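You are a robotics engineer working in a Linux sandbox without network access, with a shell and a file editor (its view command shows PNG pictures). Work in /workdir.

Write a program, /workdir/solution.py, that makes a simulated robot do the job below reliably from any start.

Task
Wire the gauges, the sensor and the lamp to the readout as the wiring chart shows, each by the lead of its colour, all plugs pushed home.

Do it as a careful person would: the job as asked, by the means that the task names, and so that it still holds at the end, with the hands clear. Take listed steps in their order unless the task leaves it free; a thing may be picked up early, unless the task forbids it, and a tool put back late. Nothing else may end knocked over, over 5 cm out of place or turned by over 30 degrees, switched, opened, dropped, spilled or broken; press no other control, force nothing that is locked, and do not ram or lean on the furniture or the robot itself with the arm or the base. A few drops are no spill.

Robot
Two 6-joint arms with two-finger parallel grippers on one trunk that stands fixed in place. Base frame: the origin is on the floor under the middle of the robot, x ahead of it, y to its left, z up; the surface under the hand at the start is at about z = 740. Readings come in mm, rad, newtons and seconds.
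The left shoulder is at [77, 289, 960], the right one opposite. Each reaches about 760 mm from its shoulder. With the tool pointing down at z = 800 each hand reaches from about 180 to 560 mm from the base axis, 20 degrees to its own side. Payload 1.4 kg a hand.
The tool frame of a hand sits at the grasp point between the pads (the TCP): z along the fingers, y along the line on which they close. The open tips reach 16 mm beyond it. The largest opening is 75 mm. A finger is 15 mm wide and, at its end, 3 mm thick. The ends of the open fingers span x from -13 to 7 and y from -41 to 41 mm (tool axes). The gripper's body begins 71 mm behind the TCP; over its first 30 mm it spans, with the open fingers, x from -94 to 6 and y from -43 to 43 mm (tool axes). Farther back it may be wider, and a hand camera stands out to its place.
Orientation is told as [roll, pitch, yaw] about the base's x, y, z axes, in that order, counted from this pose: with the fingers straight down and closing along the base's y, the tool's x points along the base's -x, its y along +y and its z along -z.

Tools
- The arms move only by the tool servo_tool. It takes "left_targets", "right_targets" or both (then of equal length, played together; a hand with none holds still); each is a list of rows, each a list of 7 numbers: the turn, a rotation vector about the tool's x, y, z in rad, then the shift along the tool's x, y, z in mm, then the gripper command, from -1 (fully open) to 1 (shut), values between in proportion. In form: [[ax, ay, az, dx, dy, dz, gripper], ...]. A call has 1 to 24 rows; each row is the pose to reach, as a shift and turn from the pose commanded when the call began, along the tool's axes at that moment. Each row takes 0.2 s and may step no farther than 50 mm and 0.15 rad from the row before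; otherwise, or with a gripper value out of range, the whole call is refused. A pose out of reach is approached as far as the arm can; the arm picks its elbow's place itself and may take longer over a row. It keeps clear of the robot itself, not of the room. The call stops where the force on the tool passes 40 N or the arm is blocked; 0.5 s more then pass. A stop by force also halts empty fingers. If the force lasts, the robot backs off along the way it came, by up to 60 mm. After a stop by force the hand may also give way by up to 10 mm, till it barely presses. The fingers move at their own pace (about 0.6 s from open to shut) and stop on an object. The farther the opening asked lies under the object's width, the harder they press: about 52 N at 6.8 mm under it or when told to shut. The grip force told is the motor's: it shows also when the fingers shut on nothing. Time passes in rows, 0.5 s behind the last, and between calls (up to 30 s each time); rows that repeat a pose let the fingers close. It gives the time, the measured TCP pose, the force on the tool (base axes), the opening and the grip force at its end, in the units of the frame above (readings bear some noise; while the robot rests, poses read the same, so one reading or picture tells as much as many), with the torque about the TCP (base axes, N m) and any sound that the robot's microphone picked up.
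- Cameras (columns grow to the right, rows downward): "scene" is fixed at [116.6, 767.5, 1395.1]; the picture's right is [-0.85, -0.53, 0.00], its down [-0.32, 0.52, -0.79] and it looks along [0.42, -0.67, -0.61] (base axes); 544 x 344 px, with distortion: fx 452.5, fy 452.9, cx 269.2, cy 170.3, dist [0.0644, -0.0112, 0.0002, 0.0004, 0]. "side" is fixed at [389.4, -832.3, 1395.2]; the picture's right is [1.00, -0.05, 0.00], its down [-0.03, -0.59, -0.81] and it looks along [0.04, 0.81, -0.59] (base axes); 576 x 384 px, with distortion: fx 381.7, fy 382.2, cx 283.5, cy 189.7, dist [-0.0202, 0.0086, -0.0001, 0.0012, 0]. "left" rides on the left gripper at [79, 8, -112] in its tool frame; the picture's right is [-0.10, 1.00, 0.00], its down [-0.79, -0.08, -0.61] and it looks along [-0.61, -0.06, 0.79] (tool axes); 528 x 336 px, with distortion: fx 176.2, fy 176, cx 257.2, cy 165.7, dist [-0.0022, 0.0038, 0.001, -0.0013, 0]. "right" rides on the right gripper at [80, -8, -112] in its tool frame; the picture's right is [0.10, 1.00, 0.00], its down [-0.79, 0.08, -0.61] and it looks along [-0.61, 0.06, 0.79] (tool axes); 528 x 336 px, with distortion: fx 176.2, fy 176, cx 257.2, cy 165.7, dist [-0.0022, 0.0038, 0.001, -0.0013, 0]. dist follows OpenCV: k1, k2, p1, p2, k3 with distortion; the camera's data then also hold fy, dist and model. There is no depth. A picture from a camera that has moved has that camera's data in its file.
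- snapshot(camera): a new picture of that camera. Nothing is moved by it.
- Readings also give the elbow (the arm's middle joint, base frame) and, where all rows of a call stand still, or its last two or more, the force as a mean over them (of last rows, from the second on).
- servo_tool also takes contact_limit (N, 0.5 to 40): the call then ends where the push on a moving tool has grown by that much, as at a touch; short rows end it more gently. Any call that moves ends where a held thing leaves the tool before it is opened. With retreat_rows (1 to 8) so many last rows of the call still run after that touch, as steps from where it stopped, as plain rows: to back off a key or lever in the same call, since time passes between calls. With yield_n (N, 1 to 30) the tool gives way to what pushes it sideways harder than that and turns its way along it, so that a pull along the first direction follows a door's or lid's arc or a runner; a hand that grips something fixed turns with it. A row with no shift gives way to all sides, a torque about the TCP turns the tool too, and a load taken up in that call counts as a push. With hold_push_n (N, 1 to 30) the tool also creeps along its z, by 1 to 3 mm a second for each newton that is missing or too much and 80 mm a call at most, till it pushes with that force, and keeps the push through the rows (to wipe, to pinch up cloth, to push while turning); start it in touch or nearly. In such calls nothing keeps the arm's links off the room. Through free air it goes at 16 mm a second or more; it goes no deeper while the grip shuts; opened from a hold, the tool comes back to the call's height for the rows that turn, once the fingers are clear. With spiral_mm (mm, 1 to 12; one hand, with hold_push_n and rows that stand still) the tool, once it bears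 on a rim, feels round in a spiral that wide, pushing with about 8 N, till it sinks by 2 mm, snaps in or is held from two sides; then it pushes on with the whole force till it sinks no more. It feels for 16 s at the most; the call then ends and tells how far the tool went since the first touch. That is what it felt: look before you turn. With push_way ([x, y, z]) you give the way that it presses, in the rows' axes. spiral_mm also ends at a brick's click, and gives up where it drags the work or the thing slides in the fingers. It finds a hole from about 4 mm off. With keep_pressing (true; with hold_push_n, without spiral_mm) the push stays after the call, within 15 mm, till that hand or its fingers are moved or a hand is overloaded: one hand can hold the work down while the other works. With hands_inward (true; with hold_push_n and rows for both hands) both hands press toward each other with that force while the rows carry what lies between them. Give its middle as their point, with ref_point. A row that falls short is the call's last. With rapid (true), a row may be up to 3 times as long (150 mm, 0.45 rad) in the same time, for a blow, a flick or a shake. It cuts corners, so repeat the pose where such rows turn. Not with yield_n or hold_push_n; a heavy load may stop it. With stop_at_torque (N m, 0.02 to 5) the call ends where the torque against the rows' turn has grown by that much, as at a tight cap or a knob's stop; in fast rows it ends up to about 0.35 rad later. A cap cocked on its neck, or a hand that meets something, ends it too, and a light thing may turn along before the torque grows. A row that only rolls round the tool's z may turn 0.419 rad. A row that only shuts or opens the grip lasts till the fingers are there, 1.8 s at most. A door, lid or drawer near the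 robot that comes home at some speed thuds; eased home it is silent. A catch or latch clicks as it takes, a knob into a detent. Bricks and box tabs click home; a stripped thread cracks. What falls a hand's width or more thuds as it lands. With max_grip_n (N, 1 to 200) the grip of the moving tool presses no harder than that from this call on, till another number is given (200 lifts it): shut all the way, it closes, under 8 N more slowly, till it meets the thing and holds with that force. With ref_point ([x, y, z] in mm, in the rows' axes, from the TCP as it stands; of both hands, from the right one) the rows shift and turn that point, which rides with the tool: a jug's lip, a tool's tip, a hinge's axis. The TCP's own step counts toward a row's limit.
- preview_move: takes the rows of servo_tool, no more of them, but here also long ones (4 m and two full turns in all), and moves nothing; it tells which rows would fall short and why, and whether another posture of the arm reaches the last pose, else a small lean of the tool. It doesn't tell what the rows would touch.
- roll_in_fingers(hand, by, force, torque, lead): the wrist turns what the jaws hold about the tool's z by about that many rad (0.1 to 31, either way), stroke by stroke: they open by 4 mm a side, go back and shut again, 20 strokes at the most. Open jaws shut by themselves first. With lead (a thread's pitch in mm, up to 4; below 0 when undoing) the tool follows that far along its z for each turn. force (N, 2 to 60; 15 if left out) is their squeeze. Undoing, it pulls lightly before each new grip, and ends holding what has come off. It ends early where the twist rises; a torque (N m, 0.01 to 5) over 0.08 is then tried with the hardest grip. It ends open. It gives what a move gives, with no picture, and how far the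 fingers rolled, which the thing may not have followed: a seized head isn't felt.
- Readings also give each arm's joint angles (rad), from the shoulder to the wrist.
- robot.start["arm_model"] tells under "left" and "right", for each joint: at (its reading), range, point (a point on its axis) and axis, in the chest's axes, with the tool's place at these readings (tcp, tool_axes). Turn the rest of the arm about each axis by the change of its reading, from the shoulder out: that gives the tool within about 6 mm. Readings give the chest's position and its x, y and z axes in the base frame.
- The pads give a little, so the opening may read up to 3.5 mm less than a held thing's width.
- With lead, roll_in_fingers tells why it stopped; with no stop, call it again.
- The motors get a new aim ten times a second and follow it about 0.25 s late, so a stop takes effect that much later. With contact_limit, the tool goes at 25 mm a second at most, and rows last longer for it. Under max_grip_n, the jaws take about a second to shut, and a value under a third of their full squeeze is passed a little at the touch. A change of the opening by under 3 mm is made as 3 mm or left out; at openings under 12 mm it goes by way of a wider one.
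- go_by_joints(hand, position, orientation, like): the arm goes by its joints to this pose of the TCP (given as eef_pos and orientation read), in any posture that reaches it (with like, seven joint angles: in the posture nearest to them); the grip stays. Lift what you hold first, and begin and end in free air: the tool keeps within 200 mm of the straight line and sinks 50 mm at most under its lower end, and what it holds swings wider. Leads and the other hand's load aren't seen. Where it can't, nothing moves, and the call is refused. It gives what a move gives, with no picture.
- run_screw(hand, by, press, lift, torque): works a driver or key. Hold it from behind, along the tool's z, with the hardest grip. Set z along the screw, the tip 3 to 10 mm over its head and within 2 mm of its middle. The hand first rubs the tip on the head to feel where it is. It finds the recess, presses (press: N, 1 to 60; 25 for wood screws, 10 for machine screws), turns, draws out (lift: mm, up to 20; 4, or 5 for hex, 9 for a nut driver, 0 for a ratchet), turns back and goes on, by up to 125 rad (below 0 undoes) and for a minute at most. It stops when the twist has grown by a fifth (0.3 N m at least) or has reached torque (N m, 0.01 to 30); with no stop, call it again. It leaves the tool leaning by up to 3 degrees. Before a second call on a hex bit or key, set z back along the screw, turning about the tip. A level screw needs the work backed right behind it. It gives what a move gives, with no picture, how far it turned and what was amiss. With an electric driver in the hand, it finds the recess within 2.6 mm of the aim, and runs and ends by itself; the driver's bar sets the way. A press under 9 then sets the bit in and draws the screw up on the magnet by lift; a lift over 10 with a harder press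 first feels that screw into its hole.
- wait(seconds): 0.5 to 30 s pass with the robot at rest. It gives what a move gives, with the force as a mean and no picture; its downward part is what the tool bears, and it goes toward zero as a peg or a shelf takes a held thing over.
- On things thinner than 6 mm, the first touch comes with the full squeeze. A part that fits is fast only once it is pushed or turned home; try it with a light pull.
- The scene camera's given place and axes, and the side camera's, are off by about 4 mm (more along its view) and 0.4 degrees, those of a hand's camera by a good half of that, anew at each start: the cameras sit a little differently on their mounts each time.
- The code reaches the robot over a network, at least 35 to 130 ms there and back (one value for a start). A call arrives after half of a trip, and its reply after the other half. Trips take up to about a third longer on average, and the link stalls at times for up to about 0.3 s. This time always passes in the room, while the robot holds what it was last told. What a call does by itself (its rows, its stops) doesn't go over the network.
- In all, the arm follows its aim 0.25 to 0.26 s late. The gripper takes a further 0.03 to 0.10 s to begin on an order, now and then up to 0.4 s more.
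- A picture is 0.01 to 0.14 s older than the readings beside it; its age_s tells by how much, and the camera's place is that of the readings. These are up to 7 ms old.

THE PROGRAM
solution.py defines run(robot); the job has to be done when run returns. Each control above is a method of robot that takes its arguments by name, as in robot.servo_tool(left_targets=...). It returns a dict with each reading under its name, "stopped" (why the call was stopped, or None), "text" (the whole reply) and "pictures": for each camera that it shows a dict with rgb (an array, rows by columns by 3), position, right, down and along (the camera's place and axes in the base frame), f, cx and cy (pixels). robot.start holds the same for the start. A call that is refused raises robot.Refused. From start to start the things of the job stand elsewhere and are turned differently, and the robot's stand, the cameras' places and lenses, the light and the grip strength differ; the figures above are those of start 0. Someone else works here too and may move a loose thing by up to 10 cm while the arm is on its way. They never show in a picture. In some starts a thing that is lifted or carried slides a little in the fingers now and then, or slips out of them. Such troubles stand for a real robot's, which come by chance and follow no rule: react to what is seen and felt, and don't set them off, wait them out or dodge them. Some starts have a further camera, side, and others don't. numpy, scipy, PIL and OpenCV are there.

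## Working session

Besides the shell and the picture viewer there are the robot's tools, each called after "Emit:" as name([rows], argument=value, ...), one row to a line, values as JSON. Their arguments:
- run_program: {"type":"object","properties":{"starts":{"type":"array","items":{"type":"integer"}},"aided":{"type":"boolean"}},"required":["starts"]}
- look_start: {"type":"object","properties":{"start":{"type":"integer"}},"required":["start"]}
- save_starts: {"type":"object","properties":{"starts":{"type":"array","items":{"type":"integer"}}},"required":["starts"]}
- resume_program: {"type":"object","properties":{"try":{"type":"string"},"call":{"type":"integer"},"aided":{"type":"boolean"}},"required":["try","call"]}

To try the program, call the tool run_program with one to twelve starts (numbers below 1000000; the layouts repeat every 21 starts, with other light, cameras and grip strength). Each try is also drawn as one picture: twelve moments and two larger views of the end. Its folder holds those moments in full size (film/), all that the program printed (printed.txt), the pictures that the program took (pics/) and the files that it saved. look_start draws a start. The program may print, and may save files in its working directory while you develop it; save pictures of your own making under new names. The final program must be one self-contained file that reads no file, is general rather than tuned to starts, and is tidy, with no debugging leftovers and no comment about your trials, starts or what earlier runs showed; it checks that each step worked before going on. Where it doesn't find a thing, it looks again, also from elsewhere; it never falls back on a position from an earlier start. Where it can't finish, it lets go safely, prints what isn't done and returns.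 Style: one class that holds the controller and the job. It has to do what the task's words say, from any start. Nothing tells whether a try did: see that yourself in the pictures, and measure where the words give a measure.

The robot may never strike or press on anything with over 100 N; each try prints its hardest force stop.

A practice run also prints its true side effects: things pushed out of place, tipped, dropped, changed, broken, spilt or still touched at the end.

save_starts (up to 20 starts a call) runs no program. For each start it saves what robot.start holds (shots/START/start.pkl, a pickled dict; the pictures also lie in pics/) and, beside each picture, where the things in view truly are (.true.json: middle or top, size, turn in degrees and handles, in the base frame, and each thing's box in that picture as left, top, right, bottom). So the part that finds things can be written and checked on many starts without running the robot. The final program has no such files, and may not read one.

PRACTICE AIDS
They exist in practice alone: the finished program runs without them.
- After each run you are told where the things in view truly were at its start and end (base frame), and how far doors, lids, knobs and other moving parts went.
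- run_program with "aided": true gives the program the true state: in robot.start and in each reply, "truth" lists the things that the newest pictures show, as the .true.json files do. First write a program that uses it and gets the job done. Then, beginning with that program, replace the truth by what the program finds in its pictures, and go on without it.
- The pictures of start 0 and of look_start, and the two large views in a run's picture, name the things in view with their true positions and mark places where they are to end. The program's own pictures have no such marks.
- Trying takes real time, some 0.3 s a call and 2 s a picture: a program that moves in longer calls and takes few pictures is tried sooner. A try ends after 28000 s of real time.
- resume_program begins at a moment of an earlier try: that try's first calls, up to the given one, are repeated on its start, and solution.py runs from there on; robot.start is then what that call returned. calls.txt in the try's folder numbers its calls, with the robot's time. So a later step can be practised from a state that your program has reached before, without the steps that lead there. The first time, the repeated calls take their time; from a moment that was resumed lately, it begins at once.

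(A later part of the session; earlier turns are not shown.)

View /workdir/runs/025_start0/film.png

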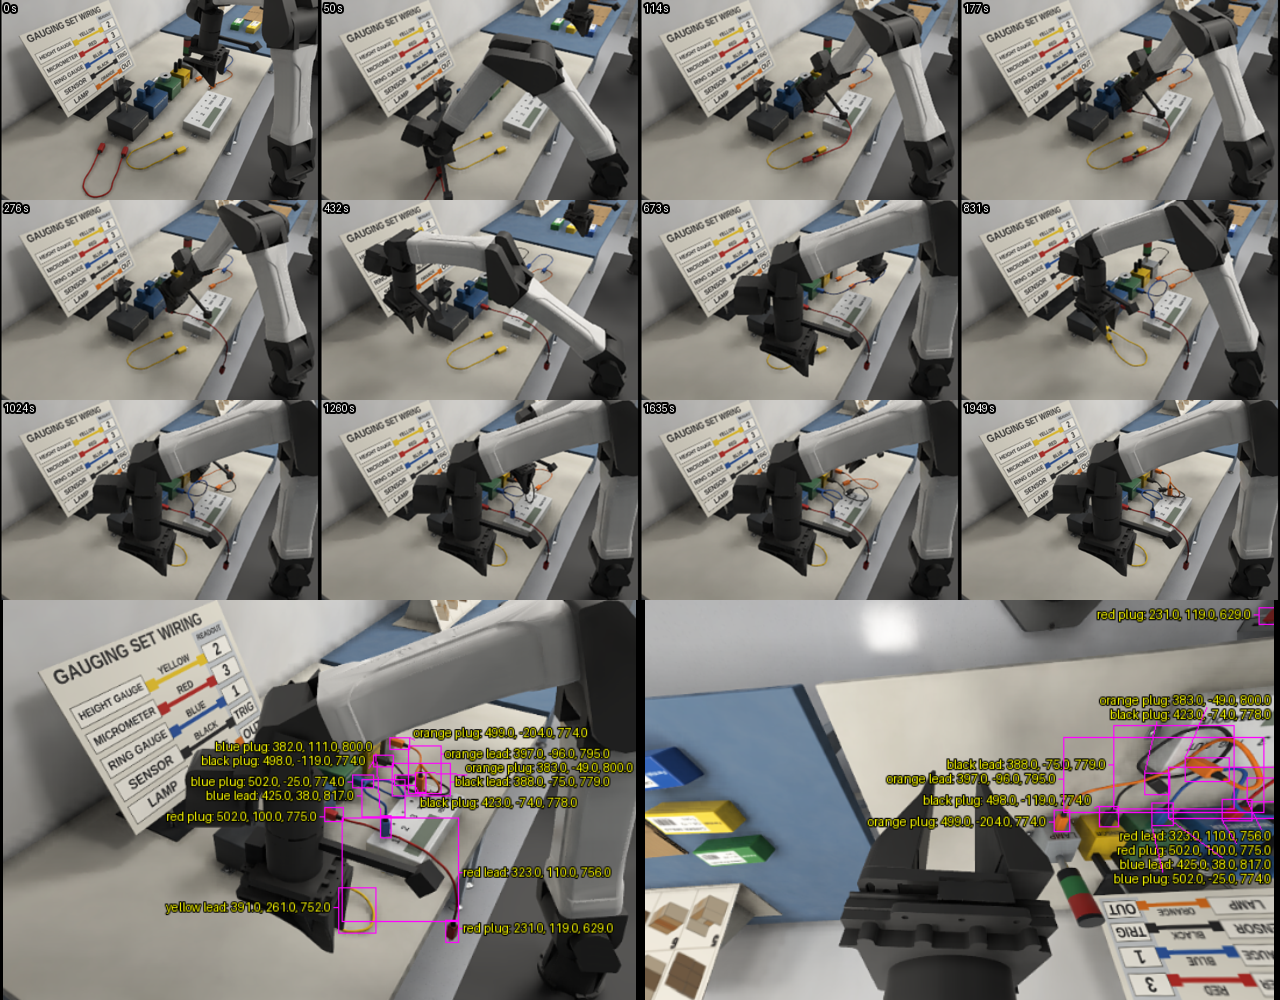

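```bash
cd /workdir; wc -l src/*.py harness.py; cat src/00_head.py
```

```text
  317 src/00_head.py
  273 src/10_vision.py
  237 src/20_plugs.py
  641 src/30_job.py
   68 harness.py
 1536 total
"""Wire the gauges, the sensor and the lamp to the readout.

All planning is done in the bench frame: its origin is on the table under the middle of the
readout, x points at the instruments and z up.  Lengths are in mm, poses are 4 x 4 matrices.
A plug's frame sits in the middle of its body, with z along the pin and y across the fingers.
"""
from dataclasses import dataclass, replace
from itertools import islice, product

import cv2
import numpy as np
from scipy.spatial.transform import Rotation

HANDS = ("left", "right")
SIDE = {"left": 1, "right": -1}
JOINTS = [0, 1, 3, 4, 5, 6]                     # the readings carry one dummy joint
STIFFNESS = np.array([330e3, 400e3, 300e3, 16e3, 15e3, 15e3])      # N mm / rad
TABLE_HEIGHT = 740.0
FULL_OPENING = 75.0

# Housings as x0, x1, y0, y1, height.
HOUSINGS = {
    "readout": (-52, 52, -110, 110, 41),
    "height gauge": (165, 275, 155, 255, 64),
    "micrometer": (165, 255, 15, 125, 64),
    "ring gauge": (165, 255, -95, -15, 64),
    "sensor": (165, 235, -180, -120, 64),
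    "lamp": (165, 235, -265, -205, 64),
}
HOUSING_ROUNDING = 3.0
DISPLAY = (-42, -14, -22, 98)
# What stands on the housings, and the room that the chart takes.
FITTINGS = ((205, 268, 175, 235, 200), (205, 245, -15, 118, 112), (200, 252, -82, -28, 86),
            (202, 226, -176, -124, 110), (190, 236, -258, -212, 184))
CHART_ROOM = (310, 600, -215, 345, 330)
TABLE = (-105, 595, -600, 600)
SHELF = (-200, 162, -440, 440, 800, 875)        # the robot's own, in the base frame

DEVICE_SOCKETS = {name: (165, (box[2] + box[3]) / 2, 34)
                  for name, box in HOUSINGS.items() if name != "readout"}
READOUT_SOCKETS = {name: (30, y, 41)
                   for name, y in zip(("1", "2", "3", "TRIG", "OUT"), (80, 40, 0, -40, -80))}
SOCKETS = {**DEVICE_SOCKETS, **READOUT_SOCKETS}
WIDE_SOCKETS = ("sensor", "lamp", "TRIG", "OUT")

# The wiring chart, from the middle of the bench outward so that no lead has to pass under another.
WIRING = (("red", "micrometer", "3"), ("blue", "ring gauge", "1"), ("yellow", "height gauge", "2"),
          ("black", "sensor", "TRIG"), ("orange", "lamp", "OUT"))

HUES = {"red": 2, "orange": 24.5, "yellow": 48, "blue": 221, "green": 135}
PIN_LENGTH = {"yellow": 14, "red": 14, "blue": 14, "black": 10, "orange": 10}
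PLUG_HALF = np.array([8.0, 8.0, 16.0])
PLUG_ROUNDING = 3.0
PLUG_WIDTHS = (12.5, 21)                        # between the fingers, flat or on edge
SLEEVE_RADIUS = 5.0
FINGERTIPS = np.array([(5.5, 0, 16), (-6, 0, 16)])      # the corners of the fingers' ends
GRIP_POINT = np.array([-3.0, 0.0, 9.0])         # the middle of the pads' hold on a plug
LEAD_RADIUS = 2.5
HOVER = 65
PIVOT = np.array([-5.0, 0.0, 2.5])              # about which a plug turns in a light grip
LIGHT_GRIP = 3
UPRIGHT = -10
BESIDE = (0, 9)
LANE = 70                                       # plugs are carried this side of the instruments
OUTSIDE = 360                                   # and this far out past the ends of their row
LEAD_SPAN = 280
ATTEMPTS = 10
FACE_DEPTH = 2                                  # how deep a pin seems to be that bears on a housing
SEARCH = ((0, 0), (3, 0), (-3, 0), (1.5, 2.6), (-1.5, -2.6), (-1.5, 2.6), (1.5, -2.6), (6, 0), (-6, 0),
          (4.5, 2.6), (-4.5, -2.6), (-4.5, 2.6), (4.5, -2.6), (0, 5.2), (0, -5.2))
GRASP_OPENING = 30
# Ways to take a lying plug, as the tool's tilt and its turn from the pin's heading.
DEVICE_WAY = (40, 0)                            # from behind, for a level socket
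READOUT_WAYS = [(tilt, 0) for tilt in (40, 30, 20, 10)]
OTHER_WAYS = [(tilt, yaw) for yaw in (0, 180) for tilt in (15, 30, 0, 40, -15)]
CABLE_WAYS = [(tilt, yaw) for yaw in (0, 180, 25, -25, 155, -155, 50, -50, 130, -130)
              for tilt in (20, 45)]
# Where the left hand looks over the table from: x, y, z, heading, tilt.
VIEWPOINTS = ((70, 300, 150, -10, 0), (200, 370, 150, -10, 10), (-30, 250, 150, -40, -15),
              (60, 120, 200, -20, 10), (130, 430, 150, 30, 0), (260, 380, 170, -30, 35))
MAP_STEP = 2.5
MAP_SHAPE = (481, 281)
# Stretches of an open finger's outline as its camera sees it.
FINGER_EDGES = np.array([[(-21.2, 37.5, -3.7), (-7.5, 37.5, 12.9)],
                         [(-5, 37.5, 15.3), (3, 37.5, 16)], [(5, 41.2, 14), (5, 44.9, -6)]])


class Trouble(Exception):
    """A step did not work out; the job may try it again."""


# ---------------------------------------------------------------- geometry

def pose(rotation=np.eye(3), position=(0, 0, 0)):
    result = np.eye(4)
    result[:3, :3], result[:3, 3] = rotation, position
    return result


def shift(x, y=None, z=None):
    return pose(position=x if y is None else (x, y, z))


def turn(vector):
    return pose(cv2.Rodrigues(np.asarray(vector, float))[0])


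def screw(twist):
    """The pose for a shift (mm) and a rotation vector (rad), given as six numbers."""
    return shift(twist[:3]) @ turn(twist[3:])


def twist_of(frame):
    return np.r_[frame[:3, 3], cv2.Rodrigues(frame[:3, :3])[0].ravel()]


def inverse(frame):
    return pose(frame[:3, :3].T, -frame[:3, :3].T @ frame[:3, 3])


def carry(frame, points):
    return np.asarray(points, float) @ frame[:3, :3].T + frame[:3, 3]


def unit(vectors):
    return vectors / (np.linalg.norm(vectors, axis=-1, keepdims=True) + 1e-12)


def nearest_rotation(matrix):
    u, _, vt = np.linalg.svd(np.asarray(matrix, float))
    return u @ vt


def tool_pose(position, heading=0.0, tilt=0.0):
    """Fingers down, then leaning forward by tilt, the whole turned to heading (degrees)."""
    return (shift(position) @ turn([0, 0, np.radians(heading)])
            @ turn([0, np.radians(180 - tilt), 0]))


def lying_plug(x, y, heading):
    return tool_pose((x, y, PLUG_HALF[0]), heading, 90)


def heading_of(frame):
    return np.degrees(np.arctan2(-frame[0, 1], frame[1, 1]))


def unrolled(plug):
    """The plug turned about its pin till its sides are upright."""
    return tool_pose(plug[:3, 3], bearing(plug[:2, 2]), np.degrees(np.arccos(-plug[2, 2])))


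def bearing(way):
    return np.degrees(np.arctan2(way[1], way[0]))


def wrap(degrees):
    return (degrees + 180) % 360 - 180


def sizes(millimetres, degrees):
    """Six numbers to scale a twist by, from one or three lengths and one or three angles."""
    return np.r_[np.ones(3) * millimetres, np.radians(np.ones(3) * degrees)]


def nudge(frame, twist):
    """The frame shifted, and turned about its own origin, in the outer axes."""
    return pose(turn(twist[3:])[:3, :3] @ frame[:3, :3], frame[:3, 3] + twist[:3])


def difference(frame, other):
    """The nudge that takes `other` to `frame`."""
    return np.r_[frame[:3, 3] - other[:3, 3], twist_of(frame @ inverse(other))[3:]]


def between(start, end, millimetres, radians):
    """Poses on the straight way to `end`, no farther apart than this."""
    way = difference(end, start)
    count = int(max(np.linalg.norm(way[:3]) / millimetres, np.linalg.norm(way[3:]) / radians)) + 1
    return [nudge(start, way * k / count) for k in range(1, count + 1)]


def pin_angle(held):
    """How far (degrees) a held plug's pin is turned from the fingers toward the camera."""
    return np.degrees(np.arctan2(held[0, 2], held[2, 2]))


def squared(held):
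    """A plug's pose in the tool frame once the fingers have centred and aligned it."""
    return shift(held[0, 3], 0, held[2, 3]) @ turn([0, np.radians(pin_angle(held)), 0])


def box_limits(boxes, floor=0):
    """Lower and upper corners of boxes that stand on the table, or at this height."""
    boxes = np.array(list(boxes), float)
    return np.c_[boxes[:, [0, 2]], np.full(len(boxes), floor)], boxes[:, [1, 3, 4]]


def box_distance(points, low, high):
    """From each point to the nearest box; below zero inside one."""
    gap = np.maximum(low - points[..., None, :], points[..., None, :] - high)
    return (np.linalg.norm(np.maximum(gap, 0), axis=-1) + np.minimum(gap.max(-1), 0)).min(-1)


def hidden(points, eye, low, high):
    """Which points lie behind or inside one of the boxes, seen from the eye."""
    way = (eye - points)[..., None, :] + 1e-9
    a, b = (low - points[..., None, :]) / way, (high - points[..., None, :]) / way
    enter, leave = np.minimum(a, b).max(-1), np.maximum(a, b).min(-1)
    return ((leave > np.maximum(enter, 0)) & (enter < 1)).any(-1)


def box_outline(centre, half, rounding, eye, spacing):
    """Points and directions on the edges that the eye sees of a rounded box.

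    The third result tells which of them are on its silhouette.
    """
    points, ways, outer = [], [], []
    for axis in range(3):
        a, b = (axis + 1) % 3, (axis + 2) % 3
        reach = half[axis] - rounding - 0.5
        steps = np.linspace(-reach, reach, max(3, int(2 * reach / spacing)))
        for sign_a, sign_b in ((1, 1), (1, -1), (-1, 1), (-1, -1)):
            out = np.zeros(3)
            out[a], out[b] = sign_a, sign_b
            core = centre + out * (half - rounding)
            facing = (eye - core) * out
            seen = int(facing[a] > rounding) + int(facing[b] > rounding)
            if not seen:
                continue
            way = np.eye(3)[axis]
            normal = unit(out if seen == 2 else np.cross(way, eye - core))
            normal = normal * np.sign(normal @ out)
            points += [core + rounding * normal + s * way for s in steps]
            ways += [way] * len(steps)
            outer += [seen == 1] * len(steps)
    return np.array(points), np.array(ways), np.array(outer)


def hand_spheres(opening):
    """Spheres (x, y, z, radius) that wrap the gripper and its camera, in the tool frame."""
    gap = opening / 2
    finger = [(2, 1.5, 13, 3.5), (-4, 1.5, 13, 3.5), (1, 3, 2, 6), (-12, 3, 1, 6), (-3, 6, -16, 10),
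              (-23, 5, -16, 9), (-8, 10, -42, 15), (-42, 9, -38, 13), (-66, 8, -50, 10),
              (-87, 6, -58, 8)]
    fingers = [(x, side * (gap + y), z, r) for x, y, z, r in finger for side in (1, -1)]
    body = [(x, y, -76, 16) for x in (-10, -44, -78) for y in (-30, 0, 30)]
    body += [(-44, 0, z, 33) for z in (-105, -140, -175)]
    camera = [(x, 0, -120, 8) for x in (5, 25, 45, 62)] + [(86, 0, -120, 21)]
    return np.array(fingers + body + camera, float)


@dataclass
class Chain:
    """An arm's joints, as axes in space at the angles `rest`."""

    rest: np.ndarray
    limits: np.ndarray
    points: np.ndarray
    axes: np.ndarray
    tool: np.ndarray

    @classmethod
    def of(cls, model, chest):
        rest, limits, points, axes = (np.array(model[key], float)[JOINTS]
                                      for key in ("at", "range", "point", "axis"))
        tool = pose(nearest_rotation(np.transpose(model["tool_axes"])), model["tcp"])
        return cls(rest, limits, carry(chest, points), unit(axes) @ chest[:3, :3].T, chest @ tool)

    def links(self, angles):
        """The tool's pose, and each joint's point and axis."""
        frame, points, axes = np.eye(4), [], []
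        for point, axis, angle in zip(self.points, self.axes, angles - self.rest):
            points.append(frame[:3, :3] @ point + frame[:3, 3])
            axes.append(frame[:3, :3] @ axis)
            rotation = cv2.Rodrigues(axis * angle)[0]
            frame = frame @ pose(rotation, point - rotation @ point)
        return frame @ self.tool, np.array(points), np.array(axes)

    def jacobian(self, angles):
        tool, points, axes = self.links(angles)
        return tool, np.vstack([np.cross(axes, tool[:3, 3] - points).T, axes.T])

    def solve(self, goal, seed=None):
        """Joint angles for a tool pose, or None if the arm cannot take it."""
        if seed is None:
            offset = goal[:3, 3] - self.points[0]
            azimuth = np.arctan2(offset[1], offset[0])
            roll = (np.radians(heading_of(goal)) - azimuth + np.pi) % (2 * np.pi) - np.pi
            seed = np.array([azimuth * self.axes[0, 2], 0.7, 1.5, 0.5, np.pi / 2,
                             -np.clip(roll, -1.6, 1.6) * self.axes[0, 2]])
        weights = np.array([1, 1, 1, 200, 200, 200.0])
        angles = seed
        for _ in range(25):
            tool, jacobian = self.jacobian(angles)
            error = weights * difference(goal, tool)
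            if np.abs(error).max() < 0.05:
                return angles
            jacobian = jacobian * weights[:, None]
            step = np.linalg.solve(jacobian.T @ jacobian + 25 * np.eye(6), jacobian.T @ error)
            angles = np.clip(angles + step * min(1, 0.5 / np.abs(step).max()), *self.limits.T)
        return None

    def slack(self, angles):
        """How far (degrees) the nearest joint is from its stop."""
        return np.degrees(np.minimum(angles - self.limits[:, 0], self.limits[:, 1] - angles).min())

    def spheres(self, angles, opening):
        """Spheres round the hand, then the wrist and the forearm."""
        tool, points, axes = self.links(angles)
        hand = hand_spheres(opening)
        hand[:, :3] = carry(tool, hand[:, :3])
        arm = [(*(points[4] + 25 * axes[4]), 38), (*(points[3] + points[4]) / 2, 38)]
        arm += [(*(points[3] + s * (points[2] - points[3])), 42) for s in np.linspace(0, 1, 6)]
        return np.vstack([hand, arm])
```

```bash
cd /workdir; cat src/20_plugs.py
```

```text
def on_table(points, margin):
    x0, x1, y0, y1 = TABLE
    x, y = points[..., 0], points[..., 1]
    return (x > x0 + margin) & (x < x1 - margin) & (y > y0 + margin) & (y < y1 - margin)


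def on_plane(view, pixels, height):
    rays = view.rays(pixels)
    return view.eye + rays * (height - view.eye[2]) / np.minimum(rays[:, 2:], -1e-3)


def table_map(view, height, step, middle=None, size=None):
    """Points of a level plane over the table, their pixels, and which of them the view sees."""
    if middle is None:
        bounds = np.reshape(TABLE, (2, 2))
        middle, size = bounds.mean(1), np.ptp(bounds, axis=1) / 2
    xs, ys = (np.arange(-s, s + 0.01, step) + m for s, m in zip(size * np.ones(2), middle))
    grid = np.stack(np.meshgrid(xs, ys, [height]), -1)[:, :, 0]
    pixels = view.project(grid)
    seen = view.sees(pixels) & on_table(grid, 2) & ((grid - view.eye) @ view.frame[:3, 2] > 20)
    low, high = box_limits([*HOUSINGS.values(), *FITTINGS, CHART_ROOM])
    seen[seen] = ~hidden(grid[seen], view.eye, low - 1, high + 1)
    return grid, pixels, seen


def at_places(chart, points):
    """The values of a map of the whole table at these points."""
    return sample(chart, (points[..., :2] - (TABLE[0], TABLE[2])) / MAP_STEP, outside=0.0)


def long_marks(marks, length):
    """Where the marks join up to at least this length, as a cable does and a plug's sleeve does not."""
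    _, labels, boxes, _ = cv2.connectedComponentsWithStats(cv2.dilate(np.uint8(marks), np.ones((3, 3))))
    return (np.hypot(boxes[:, 2], boxes[:, 3]) > length)[labels] & (labels > 0)


def plug_outline(view, plug):
    """The silhouette of a plug's body: points and ways in its frame, pixels, outward normals."""
    points, ways, outer = box_outline(np.zeros(3), PLUG_HALF, PLUG_ROUNDING,
                                      carry(inverse(plug), view.eye), 3)
    points, ways = points[outer], ways[outer]
    pixels, _, normals = image_normals(view, carry(plug, points), ways @ plug[:3, :3].T)
    normals *= np.sign(((pixels - view.project(plug[:3, 3])) * normals).sum(1))[:, None]
    return points, ways, pixels, normals


def match_plug(view, tint, dark, plugs, reach, step):
    """Which of these plug poses, shifted in the picture, fits best: score, pose and pixel."""
    steps = np.arange(-reach, reach + 0.01, step)
    moves = np.stack(np.meshgrid(steps, steps), -1).reshape(-1, 1, 2)
    marked = np.maximum(tint, dark)
    best = (-1, None, None)
    for plug in plugs:
        _, _, rim, normals = plug_outline(view, plug)
        middle = view.project(plug[:3, 3])
        inside, outside = (sample(tint, rim + k * normals + moves) for k in (-1.5, 1.5))
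        shape = (np.clip(1.6 * (inside - outside), -0.5, 1) * view.sees(rim + moves)).mean(1)
        filled = sample(tint, (rim + middle) / 2 + moves).mean(1)
        hull = cv2.convexHull((rim + normals).astype(np.float32))
        ends = []
        for sign in (-1, 1):
            line = view.project(carry(plug, [(0, 0, sign * z) for z in range(20, 42, 3)]))
            free = [cv2.pointPolygonTest(hull, tuple(map(float, p)), False) < 0 for p in line]
            ends.append(sample(marked, line + moves) @ free / max(sum(free), 1))
        score = filled * (0.7 * shape + 0.3 * np.clip(1.5 * (ends[0] - ends[1]), -1, 1))
        if score.max() > best[0]:
            best = (score.max(), plug, middle + moves[score.argmax(), 0])
    return best


def find_plugs(view, colour, middle=None, size=None):
    """The plugs of a colour that lie on the table, as (score, pose), the surest first."""
    tint, dark = (likeness(view.rgb, c).astype(np.float32) for c in (colour, "black"))
    grid, pixels, seen = table_map(view, PLUG_HALF[0], 2.0, middle, size)
    bulk = cv2.blur(sample(tint, pixels) * seen, (7, 7))
    peaks = np.argwhere((bulk > 0.55) & (bulk == cv2.dilate(bulk, np.ones((9, 9)))))
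    plugs, tried = [], []
    for row, column in sorted(peaks, key=lambda peak: -bulk[tuple(peak)]):
        place = grid[row, column]
        if len(tried) > 40 or any(np.linalg.norm(place - other) < 12 for other in tried):
            continue
        tried.append(place)
        scale = view.focal[0] / ((place - view.eye) @ view.frame[:3, 2])
        heading = 0
        for turns, reach, step in ((range(0, 360, 15), 14, 2), (range(-9, 10, 3), 3, 0.75)):
            guesses = [lying_plug(*place[:2], heading + angle) for angle in turns]
            score, plug, pixel = match_plug(view, tint, dark, guesses, reach * scale, step * scale)
            place, heading = on_plane(view, pixel, PLUG_HALF[0])[0], heading_of(plug)
            if score < 0.3:
                break
        free = box_distance(place, *box_limits(HOUSINGS.values())) > 5 and on_table(place, 4)
        if score > 0.45 and free:
            plugs.append((score, lying_plug(*place[:2], heading)))
    plugs.sort(key=lambda found: -found[0])
    return [(score, plug) for k, (score, plug) in enumerate(plugs)
            if all(np.linalg.norm(plug[:2, 3] - other[:2, 3]) > 17 for _, other in plugs[:k])]


def fit_plug(view, colour, plug, doubt, reach=3):
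    """Refine a plug's pose, of covariance `doubt`, on the edges of its body.

    Gives the pose, its covariance and the share of its outline that the picture backs.
    """
    prior = (plug, np.linalg.inv(doubt))
    tint = likeness(view.rgb, colour).astype(np.float32)
    for reach in (reach, reach, 2, 2, 1.5, 1.5):
        points, ways, pixels, outward = plug_outline(view, plug)
        found, normals, strength = find_edges(view, carry(plug, points), ways @ plug[:3, :3].T,
                                              reach)
        drop = sample(tint, found - 2 * outward) - sample(tint, found + 2.5 * outward)
        weights = 3 * ramp(strength, 8, 30) * ramp(drop, 0.1, 0.5)
        plug, error, total = fit_step(view, plug, points, found + 0.2 * outward, normals,
                                      weights, reach / 2, prior)
    return plug, np.linalg.inv(total), np.mean((np.abs(error) < 0.7) & (weights > 0.5))


def plug_guesses(view, plug, unsure):
    """How a plug that was found on the table may lie, as (pose, covariance, score).

    It lies flat, or its stiff cable holds it up, rolled to any angle.  The table's height is
    known with the variance `unsure`.
    """
    guesses = [(plug, spread((np.sqrt(0.5 + unsure), 3, 3), (5, 2, 2)), 0.25)]
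    for roll in (-22, 0, 22, 45):
        rolled = plug @ turn([0, 0, np.radians(roll)])
        sight = np.r_[unit(carry(inverse(rolled), view.eye)), 0, 0, 0]
        guesses.append((rolled @ shift(3 * sight[:3]),
                        spread(2.5, (8, 8, 12)) + 36 * np.outer(sight, sight), 0))
    return guesses


def richness(rgb, colour):
    """How much of this colour each pixel holds; a white gloss does not change it."""
    if colour == "black":
        return -rgb.mean(2) / 2
    pure = cv2.cvtColor(np.float32([[[HUES[colour], 1, 1]]]), cv2.COLOR_HSV2RGB).ravel()
    return rgb @ unit(pure - pure.mean())


def held_edges(plug, across):
    """The edges of a held plug that run from finger to finger, as its camera sees them from behind.

    Gives points, with the ways in which the plug's colour ends there, for the front of the body,
    its rear beside the sleeve, and the sleeve's foot.
    """
    out = across * (np.sign(plug[:3, 2] @ across) or 1)
    steps = np.linspace(-1, 1, 21)
    square = np.array([(a, b, 1) for a in steps for b in steps if max(abs(a), abs(b)) == 1])
    core = square * (PLUG_HALF - PLUG_ROUNDING) @ plug[:3, :3].T
    edges = []
    for sign, columns in ((1, np.linspace(-6, 6, 9)), (-1, np.array([-6, -5.3, -4.6, 4.6, 5.3, 6]))):
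        aside = columns[:, None] - core[:, 1]
        bulge = np.sqrt(np.maximum(PLUG_ROUNDING ** 2 - aside ** 2, 0))
        last = np.argmax(core @ out + np.where(bulge > 0, bulge, -99), 1)
        points = core[last] + np.outer(bulge[np.arange(len(last)), last], out)
        points[:, 1] = columns
        edges.append((plug[:3, 3] + sign * points, sign * out))
    around = np.linspace(-1, 1, 7)[:, None]
    ring = np.cos(around) * unit(out - plug[:3, 2] * (plug[:3, 2] @ out)) + np.sin(around) * (0, 1, 0)
    return edges + [(carry(plug, (0, 0, -PLUG_HALF[2])) + SLEEVE_RADIUS * ring, -ring)]


def find_held(view, colour, held, width, stay):
    """A held plug's pose, from a view in the tool frame, and how clearly the plug shows.

    The view tells the plug's angle and its place across the line of sight; poses close to `held`
    are favoured by `stay`.  The opening of the fingers tells how far the plug is rolled about its
    pin, but not which way.
    """
    across = np.cross((0, 1, 0), unit((held[:3, 3] - view.eye) * (1, 0, 1)))
    image, steps = richness(view.rgb, colour), np.linspace(-2.5, 2.5, 61)
    moves = np.outer(2.5 * steps, across)[:, None]
    roll = np.radians(np.interp(width, (15.5, 16.5, 17.7, 18.6, 19), (0, 10, 20, 30, 45)))

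    def contrast(points, ways):
        inside, outside = (sample(image, view.project(points + k * ways + moves),
                                  method=cv2.INTER_CUBIC) for k in (-0.9, 0.9))
        return np.sqrt(np.maximum(inside - outside, 0)).mean(1)

    best = (-np.inf, held, 0)
    for step, roll in product(steps, {roll, -roll}):
        plug = held @ turn([0, np.radians(8 * step), 0])
        edges = held_edges(plug @ turn([0, 0, roll]), across)[:2 if colour == "black" else 3]
        clear = [contrast(*edge) for edge in edges]
        front, out = edges[0]
        cable = contrast(front[[2, 6]] + [(0, -8, 0), (0, 8, 0)], out)      # runs on to the sides
        apart = steps ** 2 + step ** 2
        scores = np.sum(clear, 0) - 0.7 * cable - 0.15 * apart + stay * np.exp(-apart / 0.4)
        k = scores.argmax()
        if scores[k] > best[0]:
            best = (scores[k], shift(moves[k, 0]) @ plug, np.min(clear, 0)[k])
    return best[1:]


def find_cable(marks_at, spot, reach):
    """The stretch of cable nearest to a spot, and how well it shows; both given like lying plugs."""
    line = np.array([(PLUG_HALF[0] - LEAD_RADIUS, 0, z) for z in range(-10, 11, 2)])
    moves = [(y, angle) for y in np.arange(-reach, reach + 0.1) for angle in range(-30, 31, 10)]
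    spots = [lying_plug(*carry(spot, (0, y, 0))[:2], heading_of(spot) + angle) for y, angle in moves]
    scores = marks_at(np.array([carry(other, line) for other in spots])).mean(1)
    best = np.argmax(scores - 0.1 * np.square(np.divide(moves, (reach, 30))).sum(1))
    return scores[best], spots[best]


def trace_cable(marks, plug):
    """Spots on the cable that leaves a lying plug, from a map of its colour."""
    spots, spot = [], plug @ shift(0, 0, -30)
    for _ in range(12):
        score, spot = find_cable(lambda points: at_places(marks, points), spot @ shift(0, 0, -18), 8)
        if score > 0.3:
            spots.append(spot)
    return spots


def find_mounting(views):
    """How far a hand's camera sits from where it is said to, from views in the tool frame.

    The open fingers are matched as dark wedges before a lighter ground.
    """
    edges = np.vstack([FINGER_EDGES, FINGER_EDGES * (1, -1, 1)])
    points = np.linspace(edges[:, 0], edges[:, 1], 9, axis=1)
    _, _, outward = image_normals(views[0], points, unit(edges[:, 1:] - edges[:, :1]))
    middles = views[0].project(np.repeat([(-2, 39, 5), (-2, -39, 5)], 3, 0))[:, None]
    outward *= np.sign(((views[0].project(points) - middles) * outward).sum(-1, keepdims=True))
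    greys = [np.log(view.rgb.mean(2) + 10) for view in views]
    best = np.zeros(3)
    for reach, step in ((11, 1), (1.5, 0.2)):
        steps = np.arange(-reach, reach + 0.01, step)
        moves = best + np.stack(np.meshgrid(steps, steps, steps), -1).reshape(-1, 3)
        pixels = views[0].project(points.reshape(-1, 3) - moves[:, None])
        across = 0.8 * outward.reshape(-1, 2)
        rise = np.array([sample(grey, pixels + across) - sample(grey, pixels - across)
                         for grey in greys])
        best = moves[np.minimum(rise, 0.4 + 0.3 * rise).mean((0, 2)).argmax()]
    return best
```

```bash
cd /workdir; sed -n 1,330p src/30_job.py
```

```text
# ---------------------------------------------------------------- the robot and its job

class Wiring:
    """The controller and the job.

    The arms' readings are some millimetres and degrees off.  Every picture of the bench from a
    hand's camera gives a fix on that error, and all goals are true poses in the bench frame.
    """

    def __init__(self, robot):
        self.robot, self.reading = robot, robot.start
        start, pictures = robot.start, robot.start["pictures"]
        self.fixed_cameras = [name for name in pictures if name not in HANDS]
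        self.to_bench = inverse(locate_bench([View.of(pictures[c]) for c in self.fixed_cameras]))
        chest = self.to_bench @ pose(np.transpose(start["chest axes"]), start["chest position"])
        self.chain = {hand: Chain.of(start["arm_model"][hand], chest) for hand in HANDS}
        self.aim = {hand: self.read(hand) for hand in HANDS}
        self.opening = dict.fromkeys(HANDS, FULL_OPENING)
        self.fixes = {hand: [] for hand in HANDS}
        self.error_model = dict.fromkeys(HANDS)
        self.mounting = {hand: find_mounting([self.in_tool_frame(hand, pictures[hand])])
                         for hand in HANDS}
        self.held = dict.fromkeys(HANDS)        # the plug's pose in the tool frame
        self.seated = {}                        # socket: colour
        self.maps = {}                          # colour: where on the table it was seen
        self.tether = None                      # where the lead in work leaves its seated plug

    # ------------------------------------------------------------ where the hands are

    def read(self, hand):
        rotation = Rotation.from_euler("xyz", self.reading[f"{hand}_orientation"]).as_matrix()
        return self.to_bench @ pose(rotation * (-1, 1, -1), self.reading[f"{hand}_eef_pos"])

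    def angles(self, hand):
        return np.array(self.reading[f"{hand}_joint angles"])[JOINTS]

    def width(self, hand):
        return self.reading[f"{hand}_gripper_width"]

    def error_causes(self, hand, angles):
        """How offsets of the joints, the tool and the bench move the tool, each scaled to its size."""
        tool, jacobian = self.chain[hand].jacobian(angles)
        bench = np.eye(6)
        bench[:3, 3:] = np.cross(np.eye(3), tool[:3, 3]).T
        return np.hstack([jacobian * np.radians([0.5, 0.5, 0.7, 2, 2, 2]),
                          np.kron(np.eye(2), tool[:3, :3]) * sizes(3, 1.5),
                          bench * sizes((10, 10, 2), (0.2, 0.2, 1.5))])

    @staticmethod
    def error_link(first, second):
        """The covariance between the errors in two postures, each given as (angles, causes)."""
        apart = np.sum((first[0] - second[0]) ** 2)
        local = np.exp(-apart / 0.8) + 0.2 * np.exp(-apart / 0.03)
        return first[1] @ second[1].T + local * spread(1.5, 0.5)

    def add_fix(self, hand, error, covariance):
        angles, fixes = self.angles(hand), self.fixes[hand]
        for fix in fixes:
            fix[2] += spread(0.4, 0.1) * np.exp(-np.sum((fix[0][0] - angles) ** 2))
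        fixes.append([(angles, self.error_causes(hand, angles)), error, covariance])
        del fixes[:-50]
        links = np.block([[self.error_link(a[0], b[0]) + a[2] * (a is b) for b in fixes]
                          for a in fixes])
        self.error_model[hand] = np.linalg.inv(links)

    def error(self, hand, angles):
        """The nudge from the read pose to the true one in a posture, and its covariance."""
        posture, fixes = (angles, self.error_causes(hand, angles)), self.fixes[hand]
        covariance = self.error_link(posture, posture)
        if not fixes:
            return np.zeros(6), covariance
        links = np.hstack([self.error_link(posture, fix[0]) for fix in fixes])
        gain = links @ self.error_model[hand]
        return gain @ np.concatenate([fix[1] for fix in fixes]), covariance - gain @ links.T

    def where(self, hand):
        return nudge(self.read(hand), self.error(hand, self.angles(hand))[0])

    def posture_for(self, hand, goal):
        """The pose to be read and the joint angles that truly put the tool at the goal, or None."""
        chain = self.chain[hand]
        angles = chain.solve(goal)
        for _ in range(2):
            if angles is None:
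                return None
            read = nudge(goal, -self.error(hand, angles)[0])
            angles = chain.solve(read, angles)
        return None if angles is None else (read, angles)

    def spheres(self, hand):
        spheres = self.chain[hand].spheres(self.angles(hand), self.width(hand))
        spheres[:, :3] = carry(self.where(hand) @ inverse(self.read(hand)), spheres[:, :3])
        return spheres

    # ------------------------------------------------------------ looking

    def in_tool_frame(self, hand, picture):
        return View.of(picture).moved(inverse(self.read(hand)) @ self.to_bench)

    def look(self, hand):
        """A view from the hand's camera, set right by the bench wherever that shows."""
        return self.place(hand, self.robot.snapshot(camera=hand)["pictures"][hand])

    def place(self, hand, picture):
        tool = self.where(hand)
        view = self.in_tool_frame(hand, picture).moved(tool @ shift(self.mounting[hand]))
        for other in HANDS:
            view.block(self.spheres(other))
        if self.held[hand] is not None:
            view.block([(*carry(tool @ self.held[hand], (0, 0, z)), 13) for z in (-30, -15, 0, 15)])
        doubt = self.error(hand, self.angles(hand))[1] + spread(1.5, 0.5)
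        correction, covariance, backing = register(view, tool[:3, 3], doubt)
        if backing >= 15:
            self.add_fix(hand, difference(correction @ tool, self.read(hand)), 2 * covariance)
            view = view.moved(self.where(hand) @ inverse(tool))
        view.block([(*carry(socket_frame(name), (0, 0, z)), 11) for name in self.seated for z in (-9, -23)])
        self.note(hand, view, backing, difference(correction @ tool, tool))
        return view

    def note(self, *args):
        pass

    # ------------------------------------------------------------ moving

    def servo(self, hand, poses, pressing=False, **options):
        """Play poses, as they are to be read; tells whether all were played.

        In free air the poses count from where the tool is, so its lag does not add up.
        """
        for first in range(0, len(poses), 24):
            rows = [twist_of(inverse(self.aim[hand]) @ goal)[[3, 4, 5, 0, 1, 2]].tolist()
                    + [1 - 2 * self.opening[hand] / FULL_OPENING] for goal in poses[first:first + 24]]
            self.reading = self.robot.servo_tool(**{f"{hand}_targets": rows}, **options)
            halted = self.reading["stopped"] or "out of reach" in self.reading["text"]
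            self.aim[hand] = poses[first + len(rows) - 1]
            if halted:
                self.aim[hand] = self.read(hand)
                return False
        if not pressing:
            self.aim[hand] = self.read(hand)
        return True

    def glide(self, hand, *goals, step=20, **options):
        """Move straight through true poses."""
        poses = [self.aim[hand]]
        for goal in goals:
            posture = self.posture_for(hand, goal)
            if posture is None:
                raise Trouble(f"the {hand} hand cannot reach its goal")
            poses += between(poses[-1], posture[0], step, 0.1)
        return self.servo(hand, poses[1:], **options)

    def settle(self, hand, goal, within=0.5):
        """Go to a true pose and take up the lag of the soft joints."""
        for _ in range(3):
            if not self.glide(hand, goal):
                raise Trouble(f"the {hand} hand was stopped")
            if np.abs(difference(goal, self.where(hand)) / sizes(within, within)).max() < 1:
                return

    def grip(self, hand, opening, force=200):
        self.opening[hand] = opening
        self.servo(hand, [self.aim[hand]] * 2, pressing=True, max_grip_n=force)

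    def obstacles(self):
        boxes = [*HOUSINGS.values(), *FITTINGS, CHART_ROOM]
        for name in self.seated:
            x, y, z = SOCKETS[name]
            boxes.append((x - 44, x, y - 8, y + 8, z + 8) if name in DEVICE_SOCKETS
                         else (x - 8, x + 8, y - 8, y + 8, z + 44))
        low, high = box_limits(boxes)
        shelf = carry(self.to_bench, np.reshape(SHELF, (3, 2)).T)
        return np.vstack([low, shelf[0]]), np.vstack([high, shelf[1]])

    def clearance(self, hand, angles, opening, held=None):
        """How far the arm in this posture, with what it holds, keeps off everything that stands."""
        chain = self.chain[hand]
        read = chain.links(angles)[0]
        tool = nudge(read, self.error(hand, angles)[0])
        spheres = chain.spheres(angles, opening)
        spheres[:, :3] = carry(tool @ inverse(read), spheres[:, :3])
        over_table = (spheres[:, 2] - spheres[:, 3])[spheres[:, 3] > 7].min()
        if held is not None:
            plug = carry(tool @ held, [(0, 0, -9), (0, 0, 9), (0, 0, 26)])
            spheres = np.vstack([spheres, np.c_[plug, (9, 9, 3)]])
        return min(over_table, (box_distance(spheres[:, :3], *self.obstacles()) - spheres[:, 3]).min())

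    def room(self, hand, goals, opening):
        """The least clearance (mm) or joint slack (degrees) at these poses; -1 if out of reach."""
        least = np.inf
        for goal in goals:
            posture = self.posture_for(hand, goal)
            if posture is None:
                return -1
            least = min(least, self.chain[hand].slack(posture[1]),
                        self.clearance(hand, posture[1], opening))
            if least < 0:
                break
        return least

    def spare_lead(self, tool, held):
        """How much farther the tool could take a held lead from its seated end."""
        if self.tether is None:
            return np.inf
        tail = tool[:3, 3] - 40 * (tool @ held)[:3, 2]
        return LEAD_SPAN - np.linalg.norm(held[:3, 3]) - np.linalg.norm(tail - self.tether)

    def travel(self, hand, goal, via=()):
        """Rise, swing over by way of those poses `via` that are in reach, and come down to the goal."""
        chain, here, held = self.chain[hand], self.where(hand), self.held[hand]
        opening = self.opening[hand] if held is None else 16
        best = (-np.inf, None, None)
        for height, back in ((100, 0), (100, 40), (150, 0), (150, 60), (70, 30), (230, 0), (230, 60),
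                             (250, 130)):
            raised = [shift(*back * unit(chain.points[0, :2] - p[:2, 3]), max(0, height - p[2, 3])) @ p
                      for p in (here, *via, goal)]
            stops = [self.posture_for(hand, p) for p in (*raised, goal)]
            if any(stops[k] is None for k in (0, -2, -1)):
                continue
            over = [stops[0][1]]
            for _, angles in filter(None, stops[1:-1]):
                over += list(np.linspace(over[-1], angles,
                                         2 + int(np.abs(angles - over[-1]).max() / 0.1)))[1:]
            ends = [chain.solve(p, stop[1])
                    for stop, end in ((stops[0], self.read(hand)), (stops[-2], stops[-1][0]))
                    for p in between(stop[0], end, 20, 1)[:-1]]
            if any(angles is None for angles in ends):
                continue
            way = [chain.links(angles)[0] for angles in over]
            room = min([self.clearance(hand, angles, opening, held) - 15 for angles in over]
                       + [self.clearance(hand, angles, opening) for angles in ends])
            if held is not None and self.tether is not None:
                spare = [self.spare_lead(p, held) for p in (self.read(hand), stops[-1][0], *way)]
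                room = min(room, min(spare) - min(0, min(spare[:2]) - 15))
            if room > best[0]:
                best = (room, way, stops)
            if room > 0:
                break
        room, way, stops = best
        if room < -12:
            raise Trouble(f"the {hand} hand finds no free way")
        poses = [self.aim[hand]]
        for waypoint in (stops[0][0], *way[1:-1], stops[-2][0], stops[-1][0]):
            poses += between(poses[-1], waypoint, 35, 0.14)
        if not self.servo(hand, poses[1:]):
            raise Trouble(f"the {hand} hand was stopped on its way")

    def bring(self, hand, goal):
        """Carry a lead to the goal, round the instruments so that it hooks on none of them."""
        here, side = self.where(hand), SIDE[hand]
        x, y = here[:2, 3]
        via = []
        if x > DEVICE_SOCKETS["lamp"][0]:
            y = side * max(side * y, OUTSIDE)
            via.append(shift(0, y - here[1, 3], 0) @ here)
        if x > LANE:
            via.append(pose(goal[:3, :3], (LANE, y, 0)))
        if goal[0, 3] > LANE and abs(goal[1, 3]) < OUTSIDE - 50:
            via.append(pose(goal[:3, :3], (LANE, goal[1, 3], 0)))
        self.travel(hand, goal, via)

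    def bear(self, hand, goal, point, force):
        """Command a true pose, and as much more as the soft joints give to a push at the point."""
        posture = self.posture_for(hand, goal)
        if posture is None:
            raise Trouble(f"the {hand} hand cannot reach its goal")
        chain, angles = self.chain[hand], posture[1]
        torques = chain.jacobian(angles)[1].T @ np.r_[force, np.cross(point - goal[:3, 3], force)]
        target = chain.links(angles + torques / STIFFNESS)[0]
        for step in between(self.aim[hand], target, 30, 0.12):
            self.servo(hand, [step], pressing=True)

    # ------------------------------------------------------------ finding the leads

    def chart_table(self, view):
        """Enter what the view shows of the table into the maps of the leads."""
        grid, pixels, seen = table_map(view, LEAD_RADIUS, MAP_STEP)
        seen &= np.linalg.norm(grid - view.eye, axis=-1) < 3.2 * view.eye[2]
        for colour in PIN_LENGTH:
            marks = sample(likeness(view.rgb, colour).astype(np.float32), pixels) * seen
            if colour == "black":
                marks *= long_marks(marks > 0.3, 50 / MAP_STEP)
            self.maps[colour] = np.where(seen, marks, self.maps[colour])

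    def gaps(self, colour, unknown):
        """A map of the distance to the other leads; `unknown` tells whether unseen parts count."""
        others = np.max([marks for other, marks in self.maps.items() if other != colour], 0)
        free = np.uint8(np.nan_to_num(others, nan=unknown) < 0.35)
        return MAP_STEP * cv2.distanceTransform(free, cv2.DIST_L2, 3)

    def survey(self, hand, colour):
        """Look over the hand's side of the table; after each look, give the plugs found so far."""
        plugs = []
        self.maps = {name: np.full(MAP_SHAPE, np.nan, np.float32) for name in PIN_LENGTH}
        for x, y, z, heading, tilt in VIEWPOINTS:
            goal = tool_pose((x, SIDE[hand] * y, z), SIDE[hand] * heading, tilt)
            if self.room(hand, [goal], GRASP_OPENING) < 5:
                continue
            self.opening[hand] = GRASP_OPENING
            self.travel(hand, goal)
            view = self.look(hand)
            self.chart_table(view)
            for score, plug in find_plugs(view, colour):
                if all(np.linalg.norm(plug[:2, 3] - other[:2, 3]) > 20 for other in plugs):
                    plugs.append(plug)
                    self.note_plug('found %.2f' % score, plug, 0)
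            yield plugs

    # ------------------------------------------------------------ taking a plug

    @staticmethod
    def grasp_pose(plug, tilt, yaw):
        """The tool's pose on a lying plug; with no yaw, the camera is on the side of the lead."""
        tool = tool_pose((0, 0, 0), heading_of(plug) + yaw, tilt)
        across = carry(plug, (0, 0, -3)) - carry(tool, GRIP_POINT)
        return shift(*across[:2], plug[2, 3] - 6 - carry(tool, FINGERTIPS)[:, 2].min()) @ tool

    def plan_grasp(self, hand, plug, ways, margin=3):
        """The first of these ways that has room, or None."""
        for way in ways:
            tool = self.grasp_pose(plug, *way)
            outward = shift(*3 * margin * unit(tool[:2, 3] - self.chain[hand].points[0, :2]), HOVER)
            if (self.room(hand, [tool, shift(0, 0, HOVER) @ tool], GRASP_OPENING) > margin
                    and self.posture_for(hand, outward @ tool)):
                return way
        return None

    def pick(self, hand, colour, plug, way):
        self.opening[hand] = GRASP_OPENING
        self.travel(hand, shift(0, 0, HOVER) @ self.grasp_pose(plug, *way))
```

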